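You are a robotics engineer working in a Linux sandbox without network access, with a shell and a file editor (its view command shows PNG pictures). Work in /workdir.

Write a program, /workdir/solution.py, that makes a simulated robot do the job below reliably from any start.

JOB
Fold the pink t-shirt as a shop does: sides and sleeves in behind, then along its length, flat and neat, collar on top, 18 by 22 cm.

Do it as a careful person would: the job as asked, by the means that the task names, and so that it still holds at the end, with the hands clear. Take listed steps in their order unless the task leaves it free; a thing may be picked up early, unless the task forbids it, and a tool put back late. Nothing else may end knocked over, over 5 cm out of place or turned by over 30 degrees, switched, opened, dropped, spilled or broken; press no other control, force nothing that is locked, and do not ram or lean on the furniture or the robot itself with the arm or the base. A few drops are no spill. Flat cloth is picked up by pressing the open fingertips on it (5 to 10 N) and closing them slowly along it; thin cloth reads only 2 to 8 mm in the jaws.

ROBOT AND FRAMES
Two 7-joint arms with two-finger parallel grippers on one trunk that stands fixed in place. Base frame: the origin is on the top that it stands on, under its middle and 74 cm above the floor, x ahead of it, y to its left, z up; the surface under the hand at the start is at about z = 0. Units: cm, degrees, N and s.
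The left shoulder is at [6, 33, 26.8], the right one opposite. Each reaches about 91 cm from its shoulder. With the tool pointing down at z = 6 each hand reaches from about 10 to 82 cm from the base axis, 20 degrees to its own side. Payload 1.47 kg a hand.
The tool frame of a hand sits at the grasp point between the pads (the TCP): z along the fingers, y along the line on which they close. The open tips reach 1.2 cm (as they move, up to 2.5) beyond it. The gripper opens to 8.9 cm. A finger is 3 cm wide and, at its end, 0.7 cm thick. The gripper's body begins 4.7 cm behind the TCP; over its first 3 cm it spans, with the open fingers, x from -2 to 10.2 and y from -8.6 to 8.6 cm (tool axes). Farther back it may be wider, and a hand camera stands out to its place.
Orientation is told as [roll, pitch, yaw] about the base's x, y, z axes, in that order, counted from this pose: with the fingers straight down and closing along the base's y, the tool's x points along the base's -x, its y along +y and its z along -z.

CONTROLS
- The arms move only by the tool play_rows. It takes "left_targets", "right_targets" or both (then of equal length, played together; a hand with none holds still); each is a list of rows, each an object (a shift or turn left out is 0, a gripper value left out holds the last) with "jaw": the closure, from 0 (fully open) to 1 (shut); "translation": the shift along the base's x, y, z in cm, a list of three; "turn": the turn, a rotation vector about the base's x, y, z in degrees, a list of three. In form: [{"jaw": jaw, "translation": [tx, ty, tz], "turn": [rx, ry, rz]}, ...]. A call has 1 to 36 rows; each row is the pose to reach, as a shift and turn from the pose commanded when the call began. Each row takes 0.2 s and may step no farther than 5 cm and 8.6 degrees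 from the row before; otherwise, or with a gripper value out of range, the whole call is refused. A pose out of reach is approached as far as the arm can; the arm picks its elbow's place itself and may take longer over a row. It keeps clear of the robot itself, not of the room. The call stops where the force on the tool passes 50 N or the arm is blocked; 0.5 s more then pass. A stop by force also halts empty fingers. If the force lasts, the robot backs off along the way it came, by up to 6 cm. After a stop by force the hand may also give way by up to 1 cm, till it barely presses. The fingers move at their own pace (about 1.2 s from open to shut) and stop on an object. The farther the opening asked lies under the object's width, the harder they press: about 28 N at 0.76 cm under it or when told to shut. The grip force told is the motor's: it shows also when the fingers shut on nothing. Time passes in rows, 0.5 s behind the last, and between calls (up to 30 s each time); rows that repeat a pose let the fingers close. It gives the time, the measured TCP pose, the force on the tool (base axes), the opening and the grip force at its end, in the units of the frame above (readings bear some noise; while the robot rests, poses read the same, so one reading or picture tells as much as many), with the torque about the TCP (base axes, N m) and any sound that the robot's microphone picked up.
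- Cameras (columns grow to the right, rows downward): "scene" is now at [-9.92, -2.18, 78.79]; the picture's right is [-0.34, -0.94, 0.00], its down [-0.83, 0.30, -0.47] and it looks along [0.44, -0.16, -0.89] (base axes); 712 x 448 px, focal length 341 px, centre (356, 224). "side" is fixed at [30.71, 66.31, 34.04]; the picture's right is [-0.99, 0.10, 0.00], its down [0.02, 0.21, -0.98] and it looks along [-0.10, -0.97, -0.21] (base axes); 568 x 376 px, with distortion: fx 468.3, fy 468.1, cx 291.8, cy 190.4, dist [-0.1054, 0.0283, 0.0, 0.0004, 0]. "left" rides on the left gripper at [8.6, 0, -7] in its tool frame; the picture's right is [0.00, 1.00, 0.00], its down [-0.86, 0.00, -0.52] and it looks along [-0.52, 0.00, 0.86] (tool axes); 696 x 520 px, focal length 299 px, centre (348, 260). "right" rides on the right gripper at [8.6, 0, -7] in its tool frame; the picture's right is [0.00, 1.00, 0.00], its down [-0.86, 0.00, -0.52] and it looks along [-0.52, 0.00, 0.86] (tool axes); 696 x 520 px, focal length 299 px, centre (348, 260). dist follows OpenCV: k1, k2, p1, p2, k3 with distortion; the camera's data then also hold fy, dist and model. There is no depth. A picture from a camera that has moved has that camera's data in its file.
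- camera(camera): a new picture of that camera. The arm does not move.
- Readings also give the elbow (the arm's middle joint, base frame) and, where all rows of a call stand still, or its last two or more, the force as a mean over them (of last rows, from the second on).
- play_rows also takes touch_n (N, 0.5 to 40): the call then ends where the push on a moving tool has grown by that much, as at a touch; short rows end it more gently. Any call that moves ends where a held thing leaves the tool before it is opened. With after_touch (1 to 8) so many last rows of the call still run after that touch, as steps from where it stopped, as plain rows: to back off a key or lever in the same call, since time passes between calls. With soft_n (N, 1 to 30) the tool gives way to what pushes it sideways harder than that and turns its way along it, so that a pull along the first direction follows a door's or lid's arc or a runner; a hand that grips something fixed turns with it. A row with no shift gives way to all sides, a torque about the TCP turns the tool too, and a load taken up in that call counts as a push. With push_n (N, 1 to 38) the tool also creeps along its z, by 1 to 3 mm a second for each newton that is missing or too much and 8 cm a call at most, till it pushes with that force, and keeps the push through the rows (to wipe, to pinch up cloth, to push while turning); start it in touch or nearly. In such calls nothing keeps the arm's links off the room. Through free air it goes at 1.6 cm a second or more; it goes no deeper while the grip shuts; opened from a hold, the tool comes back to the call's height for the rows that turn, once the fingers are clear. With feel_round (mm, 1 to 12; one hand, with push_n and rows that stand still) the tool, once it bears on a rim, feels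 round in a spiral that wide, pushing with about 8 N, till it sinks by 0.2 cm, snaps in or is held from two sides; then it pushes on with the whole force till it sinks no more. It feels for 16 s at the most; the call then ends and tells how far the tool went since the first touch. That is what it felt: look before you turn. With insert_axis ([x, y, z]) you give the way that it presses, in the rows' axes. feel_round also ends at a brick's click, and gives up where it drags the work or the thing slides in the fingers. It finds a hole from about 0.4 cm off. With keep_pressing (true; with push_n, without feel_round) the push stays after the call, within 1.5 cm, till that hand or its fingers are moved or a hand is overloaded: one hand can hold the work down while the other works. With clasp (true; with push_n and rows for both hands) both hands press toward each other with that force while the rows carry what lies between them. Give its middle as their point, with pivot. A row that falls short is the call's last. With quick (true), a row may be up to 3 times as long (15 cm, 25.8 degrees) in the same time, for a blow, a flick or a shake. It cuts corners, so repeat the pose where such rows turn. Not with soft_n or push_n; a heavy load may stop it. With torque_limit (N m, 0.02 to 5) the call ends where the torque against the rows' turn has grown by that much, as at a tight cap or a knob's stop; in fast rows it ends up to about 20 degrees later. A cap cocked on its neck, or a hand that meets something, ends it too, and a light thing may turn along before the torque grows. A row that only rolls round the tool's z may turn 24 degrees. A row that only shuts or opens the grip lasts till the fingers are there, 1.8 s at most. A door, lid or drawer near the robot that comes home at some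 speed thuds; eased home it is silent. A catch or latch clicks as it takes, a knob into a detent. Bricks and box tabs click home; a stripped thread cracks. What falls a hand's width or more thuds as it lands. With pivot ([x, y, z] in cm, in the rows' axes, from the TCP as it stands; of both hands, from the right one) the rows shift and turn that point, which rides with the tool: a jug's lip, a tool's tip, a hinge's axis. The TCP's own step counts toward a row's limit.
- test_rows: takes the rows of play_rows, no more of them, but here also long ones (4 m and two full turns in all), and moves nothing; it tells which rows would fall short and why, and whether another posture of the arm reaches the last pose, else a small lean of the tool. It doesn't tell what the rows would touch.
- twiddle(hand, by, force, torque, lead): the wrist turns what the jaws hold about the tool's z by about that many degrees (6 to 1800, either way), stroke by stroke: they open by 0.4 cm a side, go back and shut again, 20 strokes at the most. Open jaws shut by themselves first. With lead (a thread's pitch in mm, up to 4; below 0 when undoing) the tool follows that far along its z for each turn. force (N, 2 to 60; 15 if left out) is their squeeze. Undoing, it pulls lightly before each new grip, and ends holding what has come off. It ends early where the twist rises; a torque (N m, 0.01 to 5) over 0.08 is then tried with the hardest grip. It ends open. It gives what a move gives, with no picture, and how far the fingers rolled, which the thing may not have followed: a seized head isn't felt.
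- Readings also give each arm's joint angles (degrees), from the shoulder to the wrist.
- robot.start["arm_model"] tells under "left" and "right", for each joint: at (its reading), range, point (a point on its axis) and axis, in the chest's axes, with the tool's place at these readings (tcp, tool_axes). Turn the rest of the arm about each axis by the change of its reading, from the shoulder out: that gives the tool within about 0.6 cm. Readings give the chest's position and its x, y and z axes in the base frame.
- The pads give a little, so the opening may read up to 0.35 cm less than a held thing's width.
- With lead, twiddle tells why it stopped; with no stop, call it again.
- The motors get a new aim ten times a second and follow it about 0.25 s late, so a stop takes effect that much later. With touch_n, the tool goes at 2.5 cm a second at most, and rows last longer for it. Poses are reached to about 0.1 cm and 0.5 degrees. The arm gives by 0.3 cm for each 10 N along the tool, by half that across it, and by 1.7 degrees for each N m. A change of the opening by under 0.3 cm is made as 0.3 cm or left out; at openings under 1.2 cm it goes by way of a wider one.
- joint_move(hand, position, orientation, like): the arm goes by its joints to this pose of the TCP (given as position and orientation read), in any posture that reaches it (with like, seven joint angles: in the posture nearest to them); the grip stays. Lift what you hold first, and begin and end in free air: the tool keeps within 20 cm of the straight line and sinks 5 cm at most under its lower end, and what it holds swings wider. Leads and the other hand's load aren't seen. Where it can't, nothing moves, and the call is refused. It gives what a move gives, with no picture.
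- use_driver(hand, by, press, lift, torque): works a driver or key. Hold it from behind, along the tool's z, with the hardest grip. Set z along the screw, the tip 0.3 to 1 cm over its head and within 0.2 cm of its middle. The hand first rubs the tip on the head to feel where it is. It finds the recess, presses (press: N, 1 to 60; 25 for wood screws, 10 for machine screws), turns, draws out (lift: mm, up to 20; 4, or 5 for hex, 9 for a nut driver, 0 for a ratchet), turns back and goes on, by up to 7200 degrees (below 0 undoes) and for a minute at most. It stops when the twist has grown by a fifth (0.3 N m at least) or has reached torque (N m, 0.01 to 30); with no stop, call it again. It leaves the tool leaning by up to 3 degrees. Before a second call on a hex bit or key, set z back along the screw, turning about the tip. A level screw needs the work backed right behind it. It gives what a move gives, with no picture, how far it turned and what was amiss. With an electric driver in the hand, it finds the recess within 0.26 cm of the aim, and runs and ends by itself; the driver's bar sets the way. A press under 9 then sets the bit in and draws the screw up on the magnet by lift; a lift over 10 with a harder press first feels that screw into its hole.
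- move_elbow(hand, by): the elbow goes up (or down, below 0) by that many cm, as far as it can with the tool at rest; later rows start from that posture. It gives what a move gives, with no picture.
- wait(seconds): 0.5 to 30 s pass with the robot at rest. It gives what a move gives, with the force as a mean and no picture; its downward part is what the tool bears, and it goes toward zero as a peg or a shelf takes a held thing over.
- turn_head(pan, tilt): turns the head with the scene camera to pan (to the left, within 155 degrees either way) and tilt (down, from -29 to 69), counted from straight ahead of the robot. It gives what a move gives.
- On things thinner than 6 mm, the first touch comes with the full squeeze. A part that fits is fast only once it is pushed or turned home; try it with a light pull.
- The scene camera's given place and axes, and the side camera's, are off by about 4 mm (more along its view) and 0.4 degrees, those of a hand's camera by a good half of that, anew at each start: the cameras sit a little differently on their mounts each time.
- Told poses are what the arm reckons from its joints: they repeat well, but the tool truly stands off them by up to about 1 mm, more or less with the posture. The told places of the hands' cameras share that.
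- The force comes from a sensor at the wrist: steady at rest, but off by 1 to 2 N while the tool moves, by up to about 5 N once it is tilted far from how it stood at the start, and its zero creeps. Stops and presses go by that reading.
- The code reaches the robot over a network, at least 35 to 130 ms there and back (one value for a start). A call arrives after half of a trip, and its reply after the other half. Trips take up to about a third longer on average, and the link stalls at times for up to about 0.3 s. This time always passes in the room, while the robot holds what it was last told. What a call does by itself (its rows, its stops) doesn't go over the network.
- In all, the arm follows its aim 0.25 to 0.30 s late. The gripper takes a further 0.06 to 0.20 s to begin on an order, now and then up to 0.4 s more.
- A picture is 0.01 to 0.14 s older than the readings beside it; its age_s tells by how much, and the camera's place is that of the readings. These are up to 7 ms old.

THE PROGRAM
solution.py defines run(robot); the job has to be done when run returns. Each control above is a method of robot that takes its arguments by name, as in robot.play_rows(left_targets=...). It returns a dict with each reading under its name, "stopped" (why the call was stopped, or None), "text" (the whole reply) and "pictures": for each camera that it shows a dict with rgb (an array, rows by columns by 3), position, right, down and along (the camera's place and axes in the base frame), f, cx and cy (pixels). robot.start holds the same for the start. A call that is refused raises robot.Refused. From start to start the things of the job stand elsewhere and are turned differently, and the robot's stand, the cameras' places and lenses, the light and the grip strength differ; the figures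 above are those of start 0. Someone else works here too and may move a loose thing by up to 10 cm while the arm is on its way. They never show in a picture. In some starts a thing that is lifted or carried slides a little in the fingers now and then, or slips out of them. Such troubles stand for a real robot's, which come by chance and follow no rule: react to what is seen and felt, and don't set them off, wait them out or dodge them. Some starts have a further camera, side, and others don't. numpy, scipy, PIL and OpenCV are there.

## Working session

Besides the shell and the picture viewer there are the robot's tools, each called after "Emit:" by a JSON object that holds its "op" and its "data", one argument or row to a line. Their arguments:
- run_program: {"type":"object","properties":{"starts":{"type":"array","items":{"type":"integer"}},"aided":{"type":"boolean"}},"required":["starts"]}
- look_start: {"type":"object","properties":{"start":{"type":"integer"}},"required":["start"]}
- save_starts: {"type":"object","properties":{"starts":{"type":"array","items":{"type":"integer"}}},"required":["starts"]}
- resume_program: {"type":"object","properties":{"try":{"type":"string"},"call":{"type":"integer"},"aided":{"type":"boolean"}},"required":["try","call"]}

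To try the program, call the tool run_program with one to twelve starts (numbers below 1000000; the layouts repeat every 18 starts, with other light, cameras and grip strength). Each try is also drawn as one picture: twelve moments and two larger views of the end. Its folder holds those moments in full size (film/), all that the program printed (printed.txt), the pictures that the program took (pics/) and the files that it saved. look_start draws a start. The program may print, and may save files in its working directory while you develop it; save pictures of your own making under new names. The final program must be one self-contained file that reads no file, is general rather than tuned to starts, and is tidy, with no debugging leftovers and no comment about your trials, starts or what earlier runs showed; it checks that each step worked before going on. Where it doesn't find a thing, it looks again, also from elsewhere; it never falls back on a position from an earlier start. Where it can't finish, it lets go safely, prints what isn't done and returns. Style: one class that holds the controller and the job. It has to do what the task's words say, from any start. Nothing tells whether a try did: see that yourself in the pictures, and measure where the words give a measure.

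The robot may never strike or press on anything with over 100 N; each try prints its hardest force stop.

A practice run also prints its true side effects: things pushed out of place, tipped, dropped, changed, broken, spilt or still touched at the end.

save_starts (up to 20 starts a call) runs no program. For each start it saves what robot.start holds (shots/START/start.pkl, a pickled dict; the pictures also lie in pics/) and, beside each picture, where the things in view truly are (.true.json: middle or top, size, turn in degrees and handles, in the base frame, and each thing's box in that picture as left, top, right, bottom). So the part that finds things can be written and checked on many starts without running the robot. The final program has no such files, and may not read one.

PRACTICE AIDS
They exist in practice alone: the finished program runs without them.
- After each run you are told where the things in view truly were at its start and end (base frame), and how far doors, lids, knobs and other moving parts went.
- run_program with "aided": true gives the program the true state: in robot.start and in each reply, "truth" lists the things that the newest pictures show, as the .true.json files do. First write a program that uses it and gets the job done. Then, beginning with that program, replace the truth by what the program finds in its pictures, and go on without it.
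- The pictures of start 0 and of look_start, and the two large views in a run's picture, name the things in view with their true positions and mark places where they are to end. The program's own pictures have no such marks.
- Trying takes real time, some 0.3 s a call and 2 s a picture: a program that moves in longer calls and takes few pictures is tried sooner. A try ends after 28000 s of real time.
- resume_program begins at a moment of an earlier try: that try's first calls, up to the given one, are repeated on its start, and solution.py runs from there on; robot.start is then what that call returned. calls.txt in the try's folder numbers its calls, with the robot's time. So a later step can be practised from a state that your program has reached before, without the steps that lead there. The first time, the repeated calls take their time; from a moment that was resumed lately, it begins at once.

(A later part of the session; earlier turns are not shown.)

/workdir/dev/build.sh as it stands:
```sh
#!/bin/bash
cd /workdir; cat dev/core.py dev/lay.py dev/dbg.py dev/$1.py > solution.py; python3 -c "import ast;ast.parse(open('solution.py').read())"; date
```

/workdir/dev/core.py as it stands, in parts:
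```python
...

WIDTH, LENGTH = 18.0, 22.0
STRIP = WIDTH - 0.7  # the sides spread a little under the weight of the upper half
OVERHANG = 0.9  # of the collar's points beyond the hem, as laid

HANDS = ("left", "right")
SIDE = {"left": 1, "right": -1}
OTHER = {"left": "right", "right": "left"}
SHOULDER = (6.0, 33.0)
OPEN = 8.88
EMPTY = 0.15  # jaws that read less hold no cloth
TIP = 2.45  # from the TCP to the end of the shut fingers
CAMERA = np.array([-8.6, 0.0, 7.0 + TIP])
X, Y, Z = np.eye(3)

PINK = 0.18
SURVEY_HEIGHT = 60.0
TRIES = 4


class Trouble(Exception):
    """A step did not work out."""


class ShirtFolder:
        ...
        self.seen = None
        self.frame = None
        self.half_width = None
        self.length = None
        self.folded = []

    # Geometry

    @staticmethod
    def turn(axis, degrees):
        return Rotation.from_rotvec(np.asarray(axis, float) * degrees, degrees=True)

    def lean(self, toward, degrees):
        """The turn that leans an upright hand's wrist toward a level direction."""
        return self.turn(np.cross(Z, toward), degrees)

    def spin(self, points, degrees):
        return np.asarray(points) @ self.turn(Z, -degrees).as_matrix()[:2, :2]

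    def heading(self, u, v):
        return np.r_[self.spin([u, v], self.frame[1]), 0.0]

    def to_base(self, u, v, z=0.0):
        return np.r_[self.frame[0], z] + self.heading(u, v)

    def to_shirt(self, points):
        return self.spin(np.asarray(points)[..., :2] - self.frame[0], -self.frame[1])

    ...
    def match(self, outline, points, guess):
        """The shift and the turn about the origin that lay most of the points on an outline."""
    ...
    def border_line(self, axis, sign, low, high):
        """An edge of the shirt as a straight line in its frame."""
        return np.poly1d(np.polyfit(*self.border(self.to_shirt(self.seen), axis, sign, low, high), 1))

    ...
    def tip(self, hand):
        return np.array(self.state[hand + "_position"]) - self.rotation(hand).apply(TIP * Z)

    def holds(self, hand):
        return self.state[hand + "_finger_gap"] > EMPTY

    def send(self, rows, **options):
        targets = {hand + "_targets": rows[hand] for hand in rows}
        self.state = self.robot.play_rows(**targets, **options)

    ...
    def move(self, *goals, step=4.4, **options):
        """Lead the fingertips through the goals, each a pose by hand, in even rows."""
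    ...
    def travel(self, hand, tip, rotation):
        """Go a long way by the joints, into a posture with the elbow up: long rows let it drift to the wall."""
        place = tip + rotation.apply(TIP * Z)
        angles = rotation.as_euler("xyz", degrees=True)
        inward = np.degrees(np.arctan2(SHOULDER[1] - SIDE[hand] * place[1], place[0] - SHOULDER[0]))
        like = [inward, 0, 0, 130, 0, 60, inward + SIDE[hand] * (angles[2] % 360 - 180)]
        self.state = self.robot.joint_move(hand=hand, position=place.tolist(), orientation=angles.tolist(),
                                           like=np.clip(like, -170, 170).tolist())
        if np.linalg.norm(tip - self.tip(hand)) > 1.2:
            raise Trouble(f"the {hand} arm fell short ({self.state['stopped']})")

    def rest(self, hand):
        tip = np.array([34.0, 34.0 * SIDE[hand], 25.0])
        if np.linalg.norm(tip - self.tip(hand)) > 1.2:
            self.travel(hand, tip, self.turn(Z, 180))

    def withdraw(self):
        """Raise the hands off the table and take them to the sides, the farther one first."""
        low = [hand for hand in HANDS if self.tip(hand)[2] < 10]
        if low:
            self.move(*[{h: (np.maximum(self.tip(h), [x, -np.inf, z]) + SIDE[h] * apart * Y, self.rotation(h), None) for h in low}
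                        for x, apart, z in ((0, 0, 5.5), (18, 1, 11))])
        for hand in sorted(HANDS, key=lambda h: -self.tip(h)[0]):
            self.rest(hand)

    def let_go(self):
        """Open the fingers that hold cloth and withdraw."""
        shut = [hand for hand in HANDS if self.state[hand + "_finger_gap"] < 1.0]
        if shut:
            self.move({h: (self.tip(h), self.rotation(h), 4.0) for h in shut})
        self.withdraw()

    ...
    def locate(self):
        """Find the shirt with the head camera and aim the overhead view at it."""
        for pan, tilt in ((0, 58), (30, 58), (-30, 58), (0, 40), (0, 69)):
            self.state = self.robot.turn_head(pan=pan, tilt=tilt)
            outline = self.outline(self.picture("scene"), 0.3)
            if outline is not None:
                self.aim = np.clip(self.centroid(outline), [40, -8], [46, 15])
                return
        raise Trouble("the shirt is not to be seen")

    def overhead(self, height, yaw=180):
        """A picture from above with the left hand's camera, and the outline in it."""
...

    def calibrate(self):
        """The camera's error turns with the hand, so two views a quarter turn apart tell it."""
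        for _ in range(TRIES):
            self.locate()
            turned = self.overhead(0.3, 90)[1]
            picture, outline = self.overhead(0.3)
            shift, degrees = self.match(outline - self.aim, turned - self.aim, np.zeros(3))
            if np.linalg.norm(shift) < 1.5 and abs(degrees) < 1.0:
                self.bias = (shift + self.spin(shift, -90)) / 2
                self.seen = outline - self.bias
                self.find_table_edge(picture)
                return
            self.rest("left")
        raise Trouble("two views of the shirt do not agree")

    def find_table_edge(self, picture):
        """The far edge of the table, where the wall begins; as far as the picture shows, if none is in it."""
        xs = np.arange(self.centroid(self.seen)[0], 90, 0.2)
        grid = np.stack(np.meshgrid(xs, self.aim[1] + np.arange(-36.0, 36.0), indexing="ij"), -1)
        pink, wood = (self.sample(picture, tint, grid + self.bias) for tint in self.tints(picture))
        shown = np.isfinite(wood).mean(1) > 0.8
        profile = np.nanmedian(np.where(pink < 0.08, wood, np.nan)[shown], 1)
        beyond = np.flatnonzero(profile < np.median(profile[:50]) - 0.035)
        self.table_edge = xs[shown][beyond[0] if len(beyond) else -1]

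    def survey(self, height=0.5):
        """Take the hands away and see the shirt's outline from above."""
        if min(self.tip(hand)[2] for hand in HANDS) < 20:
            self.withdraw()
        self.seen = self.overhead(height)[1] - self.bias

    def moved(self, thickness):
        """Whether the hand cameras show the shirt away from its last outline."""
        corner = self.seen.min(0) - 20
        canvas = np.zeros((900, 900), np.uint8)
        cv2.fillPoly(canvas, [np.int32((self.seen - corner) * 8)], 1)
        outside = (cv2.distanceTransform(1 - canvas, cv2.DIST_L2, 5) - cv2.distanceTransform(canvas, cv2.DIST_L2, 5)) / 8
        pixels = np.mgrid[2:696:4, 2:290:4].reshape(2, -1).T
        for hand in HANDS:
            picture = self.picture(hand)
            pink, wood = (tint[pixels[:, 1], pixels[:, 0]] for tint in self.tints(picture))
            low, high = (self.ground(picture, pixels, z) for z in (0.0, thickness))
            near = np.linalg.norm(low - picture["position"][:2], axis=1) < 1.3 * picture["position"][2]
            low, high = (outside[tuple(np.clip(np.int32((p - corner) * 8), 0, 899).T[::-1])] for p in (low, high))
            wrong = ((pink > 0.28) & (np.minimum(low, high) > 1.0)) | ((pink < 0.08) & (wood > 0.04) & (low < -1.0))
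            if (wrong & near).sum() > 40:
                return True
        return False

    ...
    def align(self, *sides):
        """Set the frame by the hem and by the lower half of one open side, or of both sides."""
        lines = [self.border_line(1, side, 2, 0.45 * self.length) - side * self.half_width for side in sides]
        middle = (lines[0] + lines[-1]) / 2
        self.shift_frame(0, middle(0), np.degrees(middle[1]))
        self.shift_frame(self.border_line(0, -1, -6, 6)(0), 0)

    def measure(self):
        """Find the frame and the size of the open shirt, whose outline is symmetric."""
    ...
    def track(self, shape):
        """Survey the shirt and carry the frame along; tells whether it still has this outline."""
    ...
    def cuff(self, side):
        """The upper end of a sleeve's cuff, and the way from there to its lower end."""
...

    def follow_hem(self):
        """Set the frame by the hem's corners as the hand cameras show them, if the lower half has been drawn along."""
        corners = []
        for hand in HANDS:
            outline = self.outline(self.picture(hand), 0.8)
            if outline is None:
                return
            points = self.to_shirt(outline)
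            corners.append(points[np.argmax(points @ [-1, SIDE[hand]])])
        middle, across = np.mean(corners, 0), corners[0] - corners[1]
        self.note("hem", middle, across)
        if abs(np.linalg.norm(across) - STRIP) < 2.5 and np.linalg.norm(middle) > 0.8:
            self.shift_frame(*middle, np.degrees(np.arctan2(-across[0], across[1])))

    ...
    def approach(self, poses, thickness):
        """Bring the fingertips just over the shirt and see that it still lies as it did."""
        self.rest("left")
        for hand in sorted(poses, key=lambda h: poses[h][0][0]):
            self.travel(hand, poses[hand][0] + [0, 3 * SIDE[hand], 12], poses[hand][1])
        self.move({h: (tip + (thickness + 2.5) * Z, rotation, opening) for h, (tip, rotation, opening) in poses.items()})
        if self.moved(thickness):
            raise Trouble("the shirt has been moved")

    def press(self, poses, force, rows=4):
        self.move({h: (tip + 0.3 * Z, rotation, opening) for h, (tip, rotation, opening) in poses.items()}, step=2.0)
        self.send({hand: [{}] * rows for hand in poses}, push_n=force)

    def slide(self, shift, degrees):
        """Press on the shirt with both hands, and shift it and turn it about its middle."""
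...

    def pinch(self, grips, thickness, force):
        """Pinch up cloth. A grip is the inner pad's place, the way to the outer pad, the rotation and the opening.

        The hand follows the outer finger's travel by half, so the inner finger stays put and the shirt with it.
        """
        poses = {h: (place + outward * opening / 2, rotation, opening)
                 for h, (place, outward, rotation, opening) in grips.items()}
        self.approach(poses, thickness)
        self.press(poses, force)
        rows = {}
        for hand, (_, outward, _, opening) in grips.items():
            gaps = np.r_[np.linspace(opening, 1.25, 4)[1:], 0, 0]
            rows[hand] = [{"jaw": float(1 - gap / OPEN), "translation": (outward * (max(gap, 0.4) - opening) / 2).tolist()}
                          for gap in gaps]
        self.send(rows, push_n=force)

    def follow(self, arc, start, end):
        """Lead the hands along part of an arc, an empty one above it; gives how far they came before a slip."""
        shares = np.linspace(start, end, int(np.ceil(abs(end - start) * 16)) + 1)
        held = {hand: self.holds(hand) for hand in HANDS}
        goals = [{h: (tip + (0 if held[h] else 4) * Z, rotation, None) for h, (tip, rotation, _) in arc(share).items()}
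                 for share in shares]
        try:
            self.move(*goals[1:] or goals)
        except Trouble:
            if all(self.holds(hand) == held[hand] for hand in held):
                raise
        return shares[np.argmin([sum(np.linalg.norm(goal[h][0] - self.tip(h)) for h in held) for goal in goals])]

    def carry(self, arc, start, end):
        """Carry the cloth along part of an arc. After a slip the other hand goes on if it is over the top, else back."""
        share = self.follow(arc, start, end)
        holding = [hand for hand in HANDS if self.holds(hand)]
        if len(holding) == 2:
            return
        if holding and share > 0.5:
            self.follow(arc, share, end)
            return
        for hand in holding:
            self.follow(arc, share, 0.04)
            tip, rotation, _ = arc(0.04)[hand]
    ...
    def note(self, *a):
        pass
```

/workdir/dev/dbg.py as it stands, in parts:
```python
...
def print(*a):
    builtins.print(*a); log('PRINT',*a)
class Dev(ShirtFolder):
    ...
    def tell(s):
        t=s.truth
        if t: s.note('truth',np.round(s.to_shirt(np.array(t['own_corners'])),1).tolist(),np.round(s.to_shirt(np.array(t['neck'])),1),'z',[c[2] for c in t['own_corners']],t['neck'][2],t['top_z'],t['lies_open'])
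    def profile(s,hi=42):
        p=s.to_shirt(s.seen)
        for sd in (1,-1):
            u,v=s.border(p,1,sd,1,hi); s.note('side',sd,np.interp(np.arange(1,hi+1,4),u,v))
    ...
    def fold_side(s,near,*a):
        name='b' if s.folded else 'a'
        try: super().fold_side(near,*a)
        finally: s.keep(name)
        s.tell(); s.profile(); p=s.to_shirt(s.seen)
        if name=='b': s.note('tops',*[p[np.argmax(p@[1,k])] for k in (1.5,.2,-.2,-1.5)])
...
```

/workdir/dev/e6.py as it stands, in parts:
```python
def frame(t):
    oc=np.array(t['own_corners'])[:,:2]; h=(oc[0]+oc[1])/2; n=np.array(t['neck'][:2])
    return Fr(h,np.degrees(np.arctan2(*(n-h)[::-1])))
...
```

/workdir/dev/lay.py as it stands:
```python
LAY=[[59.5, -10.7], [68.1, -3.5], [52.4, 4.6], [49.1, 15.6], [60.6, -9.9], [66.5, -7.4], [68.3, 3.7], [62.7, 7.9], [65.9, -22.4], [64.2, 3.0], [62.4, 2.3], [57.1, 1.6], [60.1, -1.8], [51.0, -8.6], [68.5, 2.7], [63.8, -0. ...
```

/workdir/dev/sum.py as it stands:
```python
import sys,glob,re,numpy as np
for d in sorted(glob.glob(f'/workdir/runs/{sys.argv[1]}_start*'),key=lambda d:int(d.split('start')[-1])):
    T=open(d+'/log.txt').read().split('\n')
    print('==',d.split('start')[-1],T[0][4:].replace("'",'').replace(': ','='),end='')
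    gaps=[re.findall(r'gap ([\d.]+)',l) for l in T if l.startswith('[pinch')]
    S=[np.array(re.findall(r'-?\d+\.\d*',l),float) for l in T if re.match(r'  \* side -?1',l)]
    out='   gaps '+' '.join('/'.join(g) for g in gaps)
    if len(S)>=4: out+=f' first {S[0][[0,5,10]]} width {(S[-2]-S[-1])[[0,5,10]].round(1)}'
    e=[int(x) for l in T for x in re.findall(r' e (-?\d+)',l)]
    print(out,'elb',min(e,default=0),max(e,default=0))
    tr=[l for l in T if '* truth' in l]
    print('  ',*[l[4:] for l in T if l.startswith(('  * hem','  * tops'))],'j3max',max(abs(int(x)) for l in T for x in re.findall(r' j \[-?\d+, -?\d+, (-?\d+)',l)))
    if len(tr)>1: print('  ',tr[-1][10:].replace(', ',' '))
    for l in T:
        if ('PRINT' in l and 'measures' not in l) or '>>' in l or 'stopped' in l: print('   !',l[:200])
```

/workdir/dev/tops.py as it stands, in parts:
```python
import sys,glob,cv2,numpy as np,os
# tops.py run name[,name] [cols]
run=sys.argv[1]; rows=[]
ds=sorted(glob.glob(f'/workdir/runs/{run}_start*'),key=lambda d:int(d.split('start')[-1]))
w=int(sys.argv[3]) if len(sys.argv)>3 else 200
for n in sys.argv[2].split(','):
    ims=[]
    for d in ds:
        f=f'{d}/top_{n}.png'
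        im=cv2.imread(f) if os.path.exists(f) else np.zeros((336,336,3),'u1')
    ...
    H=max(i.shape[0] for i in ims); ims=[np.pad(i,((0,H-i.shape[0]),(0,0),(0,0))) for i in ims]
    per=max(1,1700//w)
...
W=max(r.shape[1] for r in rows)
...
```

Emit:
{"op": "run_program", "data": {
  "starts": [2001,2002,2003,2004,2005,2006,2007,2008,2009,2010,2011,2012]
}}

```text
start 2001: the program ran to its end; ended at 161 s after 96 calls; force stops 0; side effects: none; picture: runs/025_start2001/film.png
truly, at the start (base frame, cm): pink t-shirt middle [30.7, 7.2, 0.2], its own corners (two of the hem, then the upper outer ends) [[16.6, -17.6, 0.2], [2.7, 12.6, 0.2], [30.5, 34.9, 0.3], [51.6, -11.0, 0.2]], the middle of its top edge [49.1, 15.6, 0.2], 100% lying open
truly, at the end (base frame, cm): pink t-shirt middle [24.5, 0.7, 1.2], its own corners (two of the hem, then the upper outer ends) [[14.6, -2.7, 1.1], [14.6, 2.7, 1.6], [22.5, -5.7, 1.6], [23.9, 3.6, 0.8]], the middle of its top edge [13.5, 1.9, 1.4], 25% lying open
The packet measures 18.2 by 21.9 cm and fills 94% of that.

start 2002: the program ran to its end; ended at 156 s after 96 calls; force stops 0; side effects: none; picture: runs/025_start2002/film.png
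truly, at the start (base frame, cm): pink t-shirt middle [40.7, -6.0, 0.2], its own corners (two of the hem, then the upper outer ends) [[14.8, -17.9, 0.2], [21.1, 14.7, 0.2], [56.8, 16.6, 0.3], [47.2, -33.0, 0.3]], the middle of its top edge [60.6, -9.9, 0.2], 100% lying open
truly, at the end (base frame, cm): pink t-shirt middle [30.3, 0.7, 1.2], its own corners (two of the hem, then the upper outer ends) [[19.5, -3.1, 1.4], [20.6, 2.5, 1.4], [27.3, -5.5, 1.7], [31.8, 2.7, 1.3]], the middle of its top edge [20.2, 1.0, 0.8], 27% lying open
The packet measures 18.7 by 21.3 cm and fills 94% of that.

start 2003: the program ran to its end; ended at 148 s after 96 calls; force stops 0; side effects: none; picture: runs/025_start2003/film.png
truly, at the start (base frame, cm): pink t-shirt middle [47.1, -1.7, 0.2], its own corners (two of the hem, then the upper outer ends) [[20.2, -11.1, 0.2], [29.6, 20.9, 0.2], [65.3, 19.3, 0.3], [50.9, -29.1, 0.3]], the middle of its top edge [66.5, -7.4, 0.2], 100% lying open
truly, at the end (base frame, cm): pink t-shirt middle [30.6, 1.8, 1.2], its own corners (two of the hem, then the upper outer ends) [[19.9, -1.8, 1.7], [19.8, 2.9, 1.7], [28.1, -4.2, 1.8], [32.3, 4.3, 0.8]], the middle of its top edge [21.9, 1.9, 1.1], 26% lying open
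The packet measures 18.7 by 20.9 cm and fills 94% of that.

start 2004: the program ran to its end; ended at 159 s after 96 calls; force stops 0; side effects: none; picture: runs/025_start2004/film.png
truly, at the start (base frame, cm): pink t-shirt middle [48.2, 0.9, 0.2], its own corners (two of the hem, then the upper outer ends) [[27.6, -18.8, 0.2], [23.0, 14.2, 0.2], [56.1, 27.5, 0.3], [63.0, -22.5, 0.3]], the middle of its top edge [68.3, 3.7, 0.2], 100% lying open
truly, at the end (base frame, cm): pink t-shirt middle [29.8, 1.0, 1.2], its own corners (two of the hem, then the upper outer ends) [[19.9, -1.1, 1.5], [19.4, 3.7, 1.7], [26.8, -4.5, 1.8], [31.1, 2.7, 0.7]], the middle of its top edge [19.2, 0.2, 1.7], 26% lying open
The packet measures 18.7 by 22.1 cm and fills 92% of that.

start 2005: the program ran to its end; ended at 158 s after 96 calls; force stops 0; side effects: none; picture: runs/025_start2005/film.png
truly, at the start (base frame, cm): pink t-shirt middle [43.1, 2.9, 0.2], its own corners (two of the hem, then the upper outer ends) [[24.8, -19.0, 0.2], [16.5, 13.2, 0.2], [47.9, 30.1, 0.3], [60.5, -18.7, 0.3]], the middle of its top edge [62.7, 7.9, 0.2], 100% lying open
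truly, at the end (base frame, cm): pink t-shirt middle [30.3, 0.9, 1.2], its own corners (two of the hem, then the upper outer ends) [[19.1, -2.7, 1.7], [19.4, 4.3, 1.7], [27.7, -5.2, 1.5], [31.2, 2.9, 1.2]], the middle of its top edge [20.7, 1.2, 0.6], 26% lying open
The packet measures 18.5 by 21.3 cm and fills 94% of that.

start 2006: the program ran to its end; ended at 156 s after 96 calls; force stops 0; side effects: none; picture: runs/025_start2006/film.png
truly, at the start (base frame, cm): pink t-shirt middle [46.9, -15.5, 0.2], its own corners (two of the hem, then the upper outer ends) [[19.4, -23.3, 0.2], [30.8, 8.0, 0.2], [66.3, 4.3, 0.3], [49.0, -43.1, 0.4]], the middle of its top edge [65.9, -22.4, 0.2], 100% lying open
truly, at the end (base frame, cm): pink t-shirt middle [30.2, 1.1, 1.2], its own corners (two of the hem, then the upper outer ends) [[20.1, -2.1, 1.1], [19.8, 4.5, 1.7], [26.5, -4.7, 2.2], [29.6, 5.1, 0.9]], the middle of its top edge [19.9, 1.6, 1.4], 26% lying open
The packet measures 18.2 by 21.1 cm and fills 91% of that.

start 2007: the program ran to its end; ended at 158 s after 96 calls; force stops 0; side effects: none; picture: runs/025_start2007/film.png
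truly, at the start (base frame, cm): pink t-shirt middle [44.4, -1.5, 0.2], its own corners (two of the hem, then the upper outer ends) [[25.5, -22.8, 0.2], [18.1, 9.7, 0.2], [50.1, 25.7, 0.3], [61.1, -23.6, 0.3]], the middle of its top edge [64.2, 3.0, 0.2], 100% lying open
truly, at the end (base frame, cm): pink t-shirt middle [29.9, 1.2, 1.2], its own corners (two of the hem, then the upper outer ends) [[19.1, -3.5, 1.9], [18.4, 1.8, 1.8], [27.8, -4.9, 1.6], [28.5, 5.5, 0.9]], the middle of its top edge [20.1, 1.5, 1.7], 28% lying open
The packet measures 19.0 by 21.9 cm and fills 94% of that.

start 2008: the program ran to its end; ended at 155 s after 96 calls; force stops 0; side effects: none; picture: runs/025_start2008/film.png
truly, at the start (base frame, cm): pink t-shirt middle [42.1, 2.0, 0.2], its own corners (two of the hem, then the upper outer ends) [[19.2, -14.9, 0.2], [18.8, 18.4, 0.2], [53.3, 27.4, 0.3], [53.8, -23.0, 0.2]], the middle of its top edge [62.4, 2.3, 0.2], 100% lying open
truly, at the end (base frame, cm): pink t-shirt middle [29.9, 1.6, 1.2], its own corners (two of the hem, then the upper outer ends) [[18.8, -1.0, 1.7], [17.7, 4.2, 1.9], [28.0, -2.7, 1.3], [29.8, 5.7, 0.9]], the middle of its top edge [20.0, 2.8, 1.1], 28% lying open
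The packet measures 18.4 by 21.9 cm and fills 95% of that.

start 2009: the program ran to its end; ended at 150 s after 96 calls; force stops 0; side effects: none; picture: runs/025_start2009/film.png
truly, at the start (base frame, cm): pink t-shirt middle [37.1, -1.7, 0.2], its own corners (two of the hem, then the upper outer ends) [[16.9, -21.9, 0.2], [11.6, 11.0, 0.2], [44.4, 25.1, 0.3], [52.5, -24.7, 0.3]], the middle of its top edge [57.1, 1.6, 0.2], 100% lying open
truly, at the end (base frame, cm): pink t-shirt middle [24.2, 1.2, 1.2], its own corners (two of the hem, then the upper outer ends) [[13.8, -2.2, 1.5], [13.2, 2.2, 1.8], [22.4, -5.3, 1.7], [24.4, 4.2, 0.9]], the middle of its top edge [14.3, 1.4, 1.4], 26% lying open
The packet measures 18.3 by 21.8 cm and fills 93% of that.

start 2010: the program ran to its end; ended at 153 s after 96 calls; force stops 0; side effects: none; picture: runs/025_start2010/film.png
truly, at the start (base frame, cm): pink t-shirt middle [40.2, 2.2, 0.2], its own corners (two of the hem, then the upper outer ends) [[14.3, -9.7, 0.2], [20.7, 23.0, 0.2], [56.4, 24.7, 0.3], [46.6, -24.8, 0.3]], the middle of its top edge [60.1, -1.8, 0.2], 100% lying open
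truly, at the end (base frame, cm): pink t-shirt middle [29.9, 0.8, 1.2], its own corners (two of the hem, then the upper outer ends) [[19.2, -2.0, 1.5], [20.0, 3.0, 1.9], [28.1, -6.3, 1.5], [30.7, 2.2, 1.6]], the middle of its top edge [19.8, 2.2, 1.8], 25% lying open
The packet measures 18.3 by 21.4 cm and fills 95% of that.

start 2011: the program ran to its end; ended at 162 s after 96 calls; force stops 0; side effects: none; picture: runs/025_start2011/film.png
truly, at the start (base frame, cm): pink t-shirt middle [30.8, -6.7, 0.2], its own corners (two of the hem, then the upper outer ends) [[6.2, -21.0, 0.2], [9.4, 12.1, 0.2], [44.7, 17.4, 0.3], [39.8, -32.9, 0.3]], the middle of its top edge [51.0, -8.6, 0.2], 100% lying open
truly, at the end (base frame, cm): pink t-shirt middle [30.0, 0.8, 1.2], its own corners (two of the hem, then the upper outer ends) [[19.1, -0.8, 1.6], [19.4, 4.1, 1.8], [27.0, -5.2, 2.0], [31.5, 2.5, 1.6]], the middle of its top edge [21.1, 0.7, 0.6], 26% lying open
The packet measures 18.6 by 20.8 cm and fills 94% of that.

start 2012: the program ran to its end; ended at 158 s after 96 calls; force stops 0; side effects: none; picture: runs/025_start2012/film.png
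truly, at the start (base frame, cm): pink t-shirt middle [48.2, 1.8, 0.2], its own corners (two of the hem, then the upper outer ends) [[25.8, -15.8, 0.2], [24.4, 17.4, 0.2], [58.6, 27.5, 0.3], [60.7, -22.8, 0.2]], the middle of its top edge [68.5, 2.7, 0.2], 100% lying open
truly, at the end (base frame, cm): pink t-shirt middle [30.5, 1.3, 1.2], its own corners (two of the hem, then the upper outer ends) [[20.3, -0.9, 1.5], [20.1, 4.3, 1.7], [27.5, -4.5, 1.5], [32.1, 3.4, 1.3]], the middle of its top edge [20.2, 1.6, 1.2], 26% lying open
The packet measures 18.4 by 21.6 cm and fills 92% of that.
```

```bash
cd /workdir; python3 dev/sum.py 025 | sed -e 's/tops.*hem/hem/' | paste - - | cut -c1-190; python3 dev/tops.py 025 a,b,z 141
```

```text
== 2001 nominal   gaps 0.45/0.45 0.48/0.38 0.35/0.35 first [8.2 8.4 7.5] width [17.9 17.7 17. ] elb -37 40	   hem [0.4 0.4] [ 0.1 17.8] j3max 31
== 2002 nominal   gaps 0.4/0.4 0.44/0.4 0.36/0.36 first [8.3 8.4 8.7] width [18.  17.5 17.4] elb -37 38	   hem [ 0.  -0.3] [ 0.4 18.3] j3max 22
== 2003 nominal   gaps 0.43/0.48 0.48/0.41 0.36/0.36 first [8.4 8.5 8.5] width [17.7 17.3 17.1] elb -36 38	   hem [-0.  -0.2] [-0.2 17.4] j3max 23
== 2004 nominal   gaps 0.48/0.48 0.48/0.4 0.4/0.36 first [9.  8.8 8.9] width [17.6 17.2 16.8] elb -36 38	   hem [0.  0.2] [-0.3 17. ] j3max 26
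== 2005 nominal   gaps 0.4/0.44 0.4/0.44 0.44/0.32 first [8.8 8.4 8.6] width [18.3 17.1 17.3] elb -36 38	   hem [0.4 0.3] [ 0.3 18.3] j3max 22
== 2006 nominal   gaps 0.44/0.51 0.32/0.36 0.55/0.47 first [8.9 8.5 8.7] width [15.3 17.  16.3] elb -36 39	   hem [-0.7  0.1] [-0.3 15. ] j3max 34
== 2007 nominal   gaps 0.48/0.44 0.44/0.36 0.36/0.44 first [8.  8.2 8.2] width [17.7 17.7 17.1] elb -36 38	   hem [-0.3 -0.3] [-0.7 17.2] j3max 21
== 2008 nominal   gaps 0.47/0.43 0.43/0.39 0.35/0.43 first [8.9 8.4 7.9] width [17.3 17.3 17.3] elb -36 39	   hem [-0.1  0.1] [ 0.  17.2] j3max 20
== 2009 nominal   gaps 0.48/0.4 0.48/0.4 0.36/0.32 first [8.5 8.4 8.2] width [17.3 17.2 16.7] elb -38 39	   hem [-0.1 -0. ] [-0.5 17.6] j3max 32
== 2010 nominal   gaps 0.4/0.43 0.43/0.43 0.4/0.36 first [8.3 8.  7.4] width [17.7 17.6 17.1] elb -36 39	   hem [0.1 0.1] [-0.  18.1] j3max 21
== 2011 nominal   gaps 0.4/0.4 0.4/0.43 0.4/0.29 first [8.7 8.4 8.9] width [17.4 17.1 17.2] elb -38 39	   hem [-0.4  0.2] [ 0.2 16.8] j3max 24
== 2012 nominal   gaps 0.44/0.4 0.44/0.4 0.44/0.36 first [8.8 8.7 8.8] width [17.5 17.3 17.2] elb -36 38	   hem [ 0.4 -0. ] [-0.2 17.7] j3max 23
```

View /workdir/m1.png

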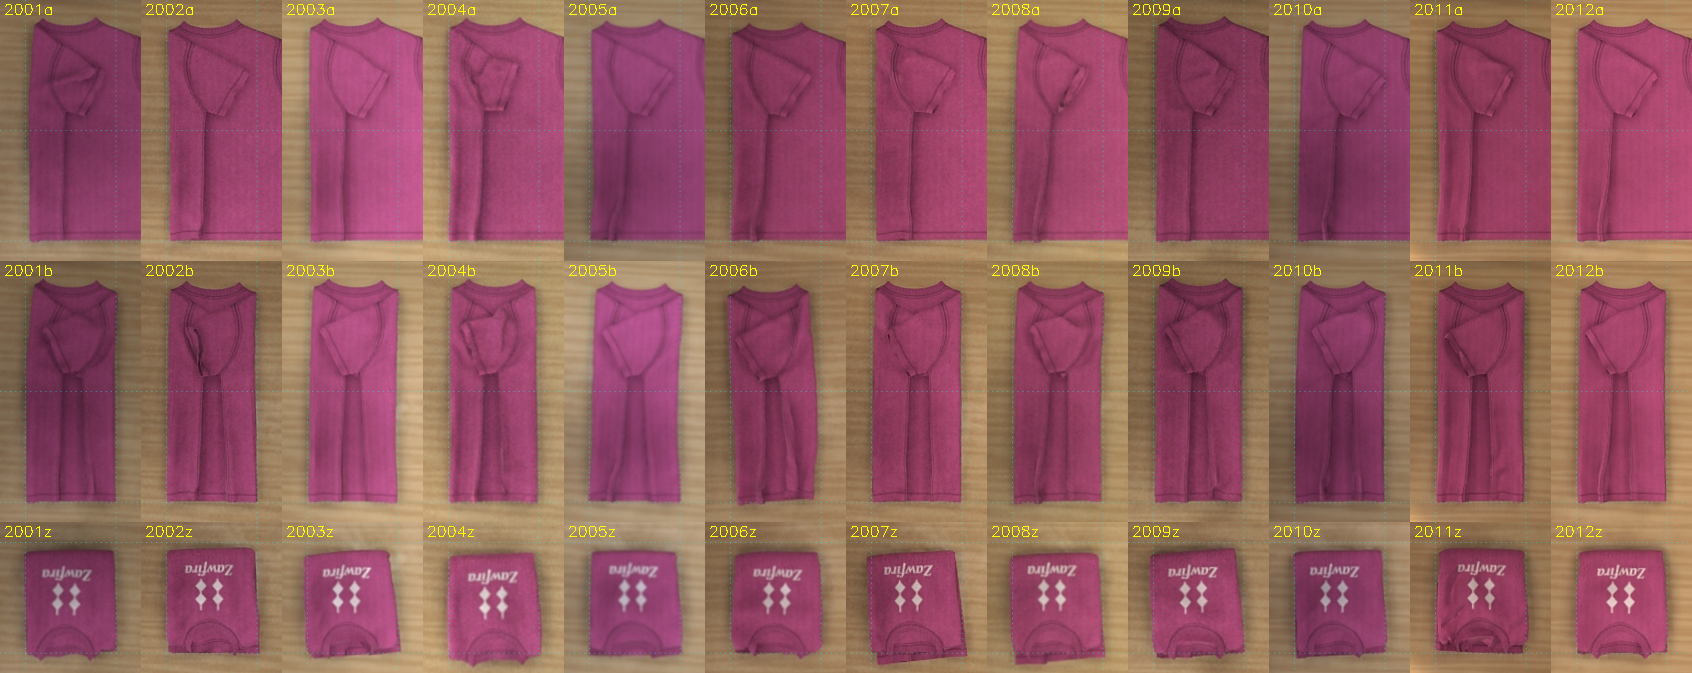

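```bash
cd /workdir; cp dev/core.py dev/core_025.py; python3 - <<'E'
s=open('dev/core.py').read()
def rep(a,b):
    global s
    assert s.count(a)==1,(s.count(a),a)
    s=s.replace(a,b)
def between(a,b,new):
    global s
    i=s.index(a); j=s.index(b,i) if b else len(s)
    s=s[:i]+new+s[j:]

between("WIDTH, LENGTH =","class Trouble",'''WIDTH, LENGTH = 18.0, 22.0
STRIP = WIDTH - 0.7  # the sides spread a little under the weight of the upper half
OVERHANG = 1.0  # of the collar's points beyond the hem, as carried

HANDS = ("left", "right")
SIDE = {"left": 1, "right": -1}
OTHER = {"left": "right", "right": "left"}
SHOULDER = (6.0, 33.0)
OPEN = 8.88
EMPTY = 0.15  # jaws that read less hold no cloth
TIP = 2.45  # from the TCP to the end of the shut fingers
CAMERA = np.array([-8.6, 0.0, 7.0 + TIP])  # from the fingertips of an upright hand
X, Y, Z = np.eye(3)

HEM_PLACE = (20.0, 1.0)  # here both hands reach all of the shirt
WALL_ROOM = 5.5  # between the collar and the wall, for the grippers
VIEW_HEIGHT = 60.0
VIEW_REACH = ([40, -8], [46, 15])  # where the left hand's camera can be held that high
PINK = 0.18
TRIES = 4


''')
s=s.replace("SURVEY_HEIGHT","VIEW_HEIGHT")
rep("np.clip(self.centroid(outline), [40, -8], [46, 15])","np.clip(self.centroid(outline), *VIEW_REACH)")
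rep('"""Go a long way by the joints, into a posture with the elbow up: long rows let it drift to the wall."""','"""Go a long way by the joints, into a posture with the elbow up and clear of the walls."""')
rep('''            self.move(*[{h: (np.maximum(self.tip(h), [x, -np.inf, z]) + SIDE[h] * apart * Y, self.rotation(h), None) for h in low}
                        for x, apart, z in ((0, 0, 5.5), (18, 1, 11))])
''','''            lifted = {h: np.maximum(self.tip(h), [-np.inf, -np.inf, 5.5]) for h in low}
            clear = {h: np.maximum(self.tip(h), [18, -np.inf, 11]) + SIDE[h] * Y for h in low}
            self.move(*[{h: (tips[h], self.rotation(h), None) for h in low} for tips in (lifted, clear)])
''')
between("    def calibrate(self):","    def find_table_edge",'''    def calibrate(self):
        """The camera's error turns with the hand, so two views a quarter turn apart tell it."""
        turned = self.overhead(0.3, 90)[1]
        picture, outline = self.overhead(0.3)
        shift, degrees = self.match(outline - self.aim, turned - self.aim, np.zeros(3))
        if np.linalg.norm(shift) > 1.5 or abs(degrees) > 1.0:
            raise Trouble("two views of the shirt do not agree")
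        self.bias = (shift + self.spin(shift, -90)) / 2
        self.seen = outline - self.bias
        self.find_table_edge(picture)

''')
rep('''        outside = (cv2.distanceTransform(1 - canvas, cv2.DIST_L2, 5) - cv2.distanceTransform(canvas, cv2.DIST_L2, 5)) / 8
        pixels = np.mgrid[2:696:4, 2:290:4].reshape(2, -1).T
        for hand in HANDS:
            picture = self.picture(hand)
''','''        to_cloth, to_table = (cv2.distanceTransform(mask, cv2.DIST_L2, 5) for mask in (1 - canvas, canvas))
        outside = (to_cloth - to_table) / 8
        for hand in HANDS:
            picture = self.picture(hand)
            rows, columns = picture["rgb"].shape[:2]
            pixels = np.mgrid[2:columns:4, 2:int(0.56 * rows):4].reshape(2, -1).T  # above the fingers
''')
rep('''        self.note("hem", middle, across)
''','')
rep('''    def follow_hem(self):
        """Set the frame by the hem's corners as the hand cameras show them, if the lower half has been drawn along."""
''','''    def shoulders(self):
        """How far the collar is turned, its top in the middle of the strip, and the strip's upper corners."""
        points = self.to_shirt(self.seen)
        left, right = (points[np.argmax(points @ [1, 0.25 * side])] for side in (1, -1))
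        askew = np.degrees(np.arctan2(right[0] - left[0], left[1] - right[1]))
        corners = {h: points[np.argmax(points @ self.spin([1, SIDE[h]], askew))] for h in HANDS}
        top = [self.spin(left, -askew)[0], self.spin(corners["left"] + corners["right"], -askew)[1] / 2]
        return askew, self.spin(top, askew), corners

    def follow_hem(self):
        """If the hand cameras show that the lower half has been drawn along, set the frame by the hem's corners."""
''')
rep('''        self.move({h: (tip + (thickness + 2.5) * Z, rotation, opening) for h, (tip, rotation, opening) in poses.items()})
''','''        self.move(self.shifted(poses, (thickness + 2.5) * Z))
''')
rep('''        self.move({h: (tip + 0.3 * Z, rotation, opening) for h, (tip, rotation, opening) in poses.items()}, step=2.0)
''','''        self.move(self.shifted(poses, 0.3 * Z), step=2.0)
''')
rep('''    @staticmethod
    def centroid(outline):''','''    @staticmethod
    def shifted(poses, shift):
        return {hand: (tip + shift, rotation, opening) for hand, (tip, rotation, opening) in poses.items()}

    @staticmethod
    def centroid(outline):''')
between("    def pinch(self",None,'''    def pinch(self, grips, thickness, force):
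        """Pinch up cloth. A grip is the inner pad's place, the way to the outer pad, the rotation and the opening.

        The hand follows the outer finger's travel by half, so the inner finger stays put and the shirt with it.
        """
        poses = {h: (place + outward * opening / 2, rotation, opening)
                 for h, (place, outward, rotation, opening) in grips.items()}
        self.approach(poses, thickness)
        self.press(poses, force)
        rows = {}
        for hand, (_, outward, _, opening) in grips.items():
            rows[hand] = [{"jaw": float(1 - gap / OPEN), "translation": (outward * (max(gap, 0.4) - opening) / 2).tolist()}
                          for gap in np.r_[np.linspace(opening, 1.25, 4)[1:], 0, 0]]
        self.send(rows, push_n=force)

    def follow(self, arc, start, end):
        """Lead the hands along part of an arc, an empty one above it; gives how far they came before a slip."""
        shares = np.linspace(start, end, int(np.ceil(abs(end - start) * 16)) + 1)
        held = {hand: self.holds(hand) for hand in HANDS}
        goals = [{h: (tip + (0 if held[h] else 4) * Z, rotation, None) for h, (tip, rotation, _) in arc(share).items()}
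                 for share in shares]
        try:
            self.move(*(goals[1:] or goals))
        except Trouble:
            if all(self.holds(hand) == held[hand] for hand in HANDS):
                raise
        return shares[np.argmin([sum(np.linalg.norm(goal[h][0] - self.tip(h)) for h in HANDS) for goal in goals])]

    def carry(self, arc, start, end):
        """Carry the cloth along part of an arc. After a slip, the other hand goes on if past the top, else back."""
        share = self.follow(arc, start, end)
        holding = [hand for hand in HANDS if self.holds(hand)]
        if len(holding) == len(HANDS):
            return
        if holding and share > 0.5:
            self.follow(arc, share, end)
            return
        for hand in holding:
            self.follow(arc, share, 0.04)
            outward = np.clip(arc(0)[hand][0] - arc(1)[hand][0], -4.5, 4.5) * Y
            poses = self.shifted({hand: arc(0.04)[hand]}, outward / 3)
            self.move(poses)
            self.lay_down(poses, {hand: 5.0}, {hand: outward})
        raise Trouble("the cloth is not in the fingers")

    def lay_down(self, poses, openings, strokes):
        """Open the fingers and stroke the pinched edge out flat."""
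        self.move({h: (tip, rotation, openings[h]) for h, (tip, rotation, _) in poses.items()})
        self.move({h: (tip + strokes[h], rotation, None) for h, (tip, rotation, _) in poses.items()}, step=1.5)

    # The job

    def find(self):
        """Find the open shirt and measure it."""
        for spare in reversed(range(TRIES)):
            try:
                for hand in HANDS:
                    self.rest(hand)
                self.locate()
                self.calibrate()
                self.measure()
                return
            except self.mishaps as trouble:
                if not spare:
                    raise
                print(f"Looking again: {trouble}.")

    def square_up(self):
        """Slide the shirt in front of the robot, with room for the hands at the wall."""
        hem = min(HEM_PLACE[0], self.table_edge - WALL_ROOM - self.length)
        goal = np.array([hem + self.length / 2, HEM_PLACE[1]])
        slack = 2.0 if self.folded else 1.0
        for _ in range(2 * TRIES):
            shift = goal - self.to_base(self.length / 2, 0)[:2]
            if shift[0] > -1.0 and np.linalg.norm(shift) < 1.2 * slack and abs(self.frame[1]) < 2.5 * slack:
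                return
            shape = self.to_shirt(self.seen)
            self.slide(shift, np.clip(-self.frame[1], -45, 45))
            self.aim = goal + [1, 0]
            if not self.track(shape):
                raise Trouble("the shirt has wrinkled")
        raise Trouble("the shirt does not follow the hands")

    def fold_line(self, side):
        """Where to fold a side, as v(u): the second fold makes up for the first one's error."""
        if not self.folded:
            return np.poly1d([side * STRIP / 2])
        ends = np.array([0.0, self.length])
        errors = self.border_line(1, -side, 2, self.length - 5)(ends) + side * STRIP / 2
        return np.poly1d(np.polyfit(ends, side * STRIP / 2 + np.clip(errors, -1.5, 1.5), 1))

    def fold_side(self, near):
        """Fold one side in over the back: the near hand takes the cuff, the far one the side seam at the hem.

        Both stop short of the mirrored place, since the bend and the pinch use up cloth.
        """
        side, far = SIDE[near], OTHER[near]
        self.align(*([side] if self.folded else [1, -1]))
        line = self.fold_line(side)
        corner, along_cuff = self.cuff(side)
        edges = {far: np.array([3.5, self.border_line(1, side, 2, 8)(3.5)]), near: corner + 3.5 * along_cuff}
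        outward = {far: np.array([0.0, side]), near: side * np.array([along_cuff[1], -along_cuff[0]])}
        openings, insets = {far: 3.0, near: 2.4}, {far: 0.9, near: 0.6}
        spots = {h: edges[h] - (openings[h] + insets[h]) * outward[h] for h in HANDS}
        slants = {h: side * np.degrees(np.arcsin(-outward[h][0])) for h in HANDS}
        short = {far: np.array([0.0, 1.25 * side]), near: np.array([1.1, 2.95 * side])}
        heights = {far: 1.8, near: 2.35 if self.folded else 2.0}

        def arc(share):
            poses = {}
            for hand, spot in spots.items():
                radius = abs(spot[1] - line(spot[0]))
                way = 2 * side * radius * np.array([line[1], -1]) + short[hand]
                u, v = spot + way * (1 - np.cos(np.pi * share)) / 2
                z = 0.25 + 0.69 * radius * np.sin(np.pi * share) + (heights[hand] - 0.25) * share
                yaw = self.frame[1] + 180 + slants[hand] * (1 - 2 * share)
                poses[hand] = (self.to_base(u, v, z), self.turn(Z, yaw), None)
            return poses

        grips = {h: (tip, self.heading(*outward[h]), rotation, openings[h]) for h, (tip, rotation, _) in arc(0).items()}
        self.pinch(grips, 1.6 if self.folded else 0.6, 9)
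        self.carry(arc, 0, 0.16)
        self.carry(arc, 0.16, 1)
        strokes = {h: 6 * self.heading(*outward[h] * [1, -1]) - 0.25 * Z for h in HANDS}
        self.lay_down(arc(1), {far: 5.0, near: 3.2}, strokes)

        u, v = self.to_shirt(self.seen).T
        if not self.track(np.c_[u, side * np.minimum(side * v, side * line(u))]):
            raise Trouble(f"the {near} side is not folded in")
        self.folded.append(side)

    def fold_length(self):
        """Take the shirt by both shoulders and roll the collar end over onto the hem.

        The way is low, so that the sleeves cannot fall out, but not so low that it drags the lower half.
        It ends with a small step back, which lays the back of the neck out flat.
        """
        self.align(1, -1)
        points = self.to_shirt(self.seen)
        askew, top, corners = self.shoulders()
        slant, opening, height = 35.0, 3.4, 2.4
        outward, spots, ends = {}, {}, {}
        for hand, side in SIDE.items():
            outward[hand] = self.spin([1, 0], askew + side * slant)
            along = self.spin(outward[hand], side * 90)
            middle = corners[hand] @ along - 0.8
            edge = (points @ outward[hand])[np.abs(points @ along - middle) < 1.5].max()
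            spots[hand] = middle * along + (edge + 0.4 - opening) * outward[hand]
            ends[hand] = self.spin(spots[hand] - top, -askew) * [-1, 1] + [-OVERHANG, 0.2 * side]
        splay = np.clip(4 * (12 - np.linalg.norm(spots["left"] - spots["right"])), 0, 8)  # keeps the wrists apart

        def facing(hand, share):
            return self.turn(Z, self.frame[1] + askew * (1 - share) + SIDE[hand] * (slant * (1 - 2 * share) - 90))

        def arc(share):
            poses = {}
            for hand, spot in spots.items():
                way = ends[hand] - spot
                u, v = spot + way * (1 - np.cos(np.pi * share)) / 2
                u -= np.interp(share, [0.7, 0.945, 1], [0, 1.3, 0])
                z = 0.4 + 0.21 * abs(way[0]) * abs(np.sin(np.pi * share)) ** 0.6 + (height - 0.4) * share
                rotation = self.lean(self.heading(0, SIDE[hand]), 6 + splay) * facing(hand, share)
                poses[hand] = (self.to_base(u, v, z), rotation, None)
            return poses

        grips = {}
        for hand, side in SIDE.items():
            way = self.heading(*outward[hand])
            rotation = self.lean(self.heading(0, side), splay) * self.lean(way, 5) * facing(hand, 0)
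            grips[hand] = (self.to_base(*spots[hand], 0.4), way, rotation, opening)
        self.pinch(grips, 2.0, 8)
        self.carry(arc, 0, 0.1)
        self.carry(arc, 0.1, 0.78)
        self.follow_hem()
        self.carry(arc, 0.78, 1)
        reach = np.clip(self.frame[0][0] - 9.5, 3, 6.5)  # short of the robot's mast
        strokes = {h: self.heading(*self.spin([-reach, 0], -25 * SIDE[h])) - 0.2 * Z for h in HANDS}
        self.lay_down(arc(1), dict.fromkeys(HANDS, 5.0), strokes)

    def pat(self):
        """Press the shoulders, the sides and the fold flat."""
        for u in (2.8, LENGTH / 2, LENGTH - 3):
            poses = {h: (self.to_base(u, SIDE[h] * 6.6, 1.5), self.turn(Z, self.frame[1] - 90 * SIDE[h]), 1.5)
                     for h in HANDS}
            lifted = {h: (self.tip(h) * [1, 1, 0] + 5.5 * Z, self.rotation(h), None) for h in HANDS}
            self.move(lifted, self.shifted(poses, 4 * Z))
            self.press(poses, 8, rows=5)

    def inspect(self):
        """Measure the packet from above, and leave the hands clear of it."""
        self.survey(1.2)
        self.rest("left")
        points = self.seen.astype(np.float32)
        width, length = sorted(cv2.minAreaRect(points)[1])
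        fill = cv2.contourArea(points) / (width * length)
        print(f"The packet measures {width:.1f} by {length:.1f} cm and fills {fill:.0%} of that rectangle.")
        if abs(width - WIDTH) > 2 or abs(length - LENGTH) > 2 or fill < 0.85:
            raise Trouble("the packet is out of shape")

    def attempt(self, fold, *arguments):
        """Do a fold; after a mishap, let go, see how the shirt lies and try again."""
        shape = self.to_shirt(self.seen)
        for spare in reversed(range(TRIES)):
            try:
                self.square_up()
                fold(*arguments)
                return
            except self.mishaps as trouble:
                if not spare:
                    raise
                self.let_go()
                self.locate()
                if not self.track(shape):
                    raise
                print(f"Trying again: {trouble}.")

    def run(self):
        steps = [
            ("finding the shirt", self.find),
            ("the left side's fold", lambda: self.attempt(self.fold_side, "left")),
            ("the right side's fold", lambda: self.attempt(self.fold_side, "right")),
            ("the fold along the length", lambda: self.attempt(self.fold_length)),
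            ("patting it flat", self.pat),
            ("a neat packet of the right size", self.inspect),
        ]
        for index, (_, step) in enumerate(steps):
            try:
                step()
            except self.mishaps as trouble:
                print(f"Stopped: {trouble}. Not done: {', '.join(name for name, _ in steps[index:])}.")
                with suppress(*self.mishaps):
                    self.let_go()
                return
        print("The shirt is folded.")


def run(robot):
    ShirtFolder(robot).run()
''')
assert 'note' not in s
open('dev/core.py','w').write(s)
d=open('dev/dbg.py').read()
d=d.replace("        s.tell(); s.profile(); p=s.to_shirt(s.seen)","        fr=s.frame; s.align(*([1,-1] if name=='b' else [-SIDE[near]])); s.tell(); s.profile(); p=s.to_shirt(s.seen); s.note('frame',fr[0]-s.frame[0],fr[1]-s.frame[1]); s.frame=fr")
open('dev/dbg.py','w').write(d)
E
awk 'length>120{print FNR": "length}' dev/core.py; wc -l dev/core.py; python3 -m pyflakes dev/core.py 2>&1 | head; dev/build.sh e11
```

```text
437: 123
663 dev/core.py
python3.13: No module named pyflakes
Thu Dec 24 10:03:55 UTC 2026
```

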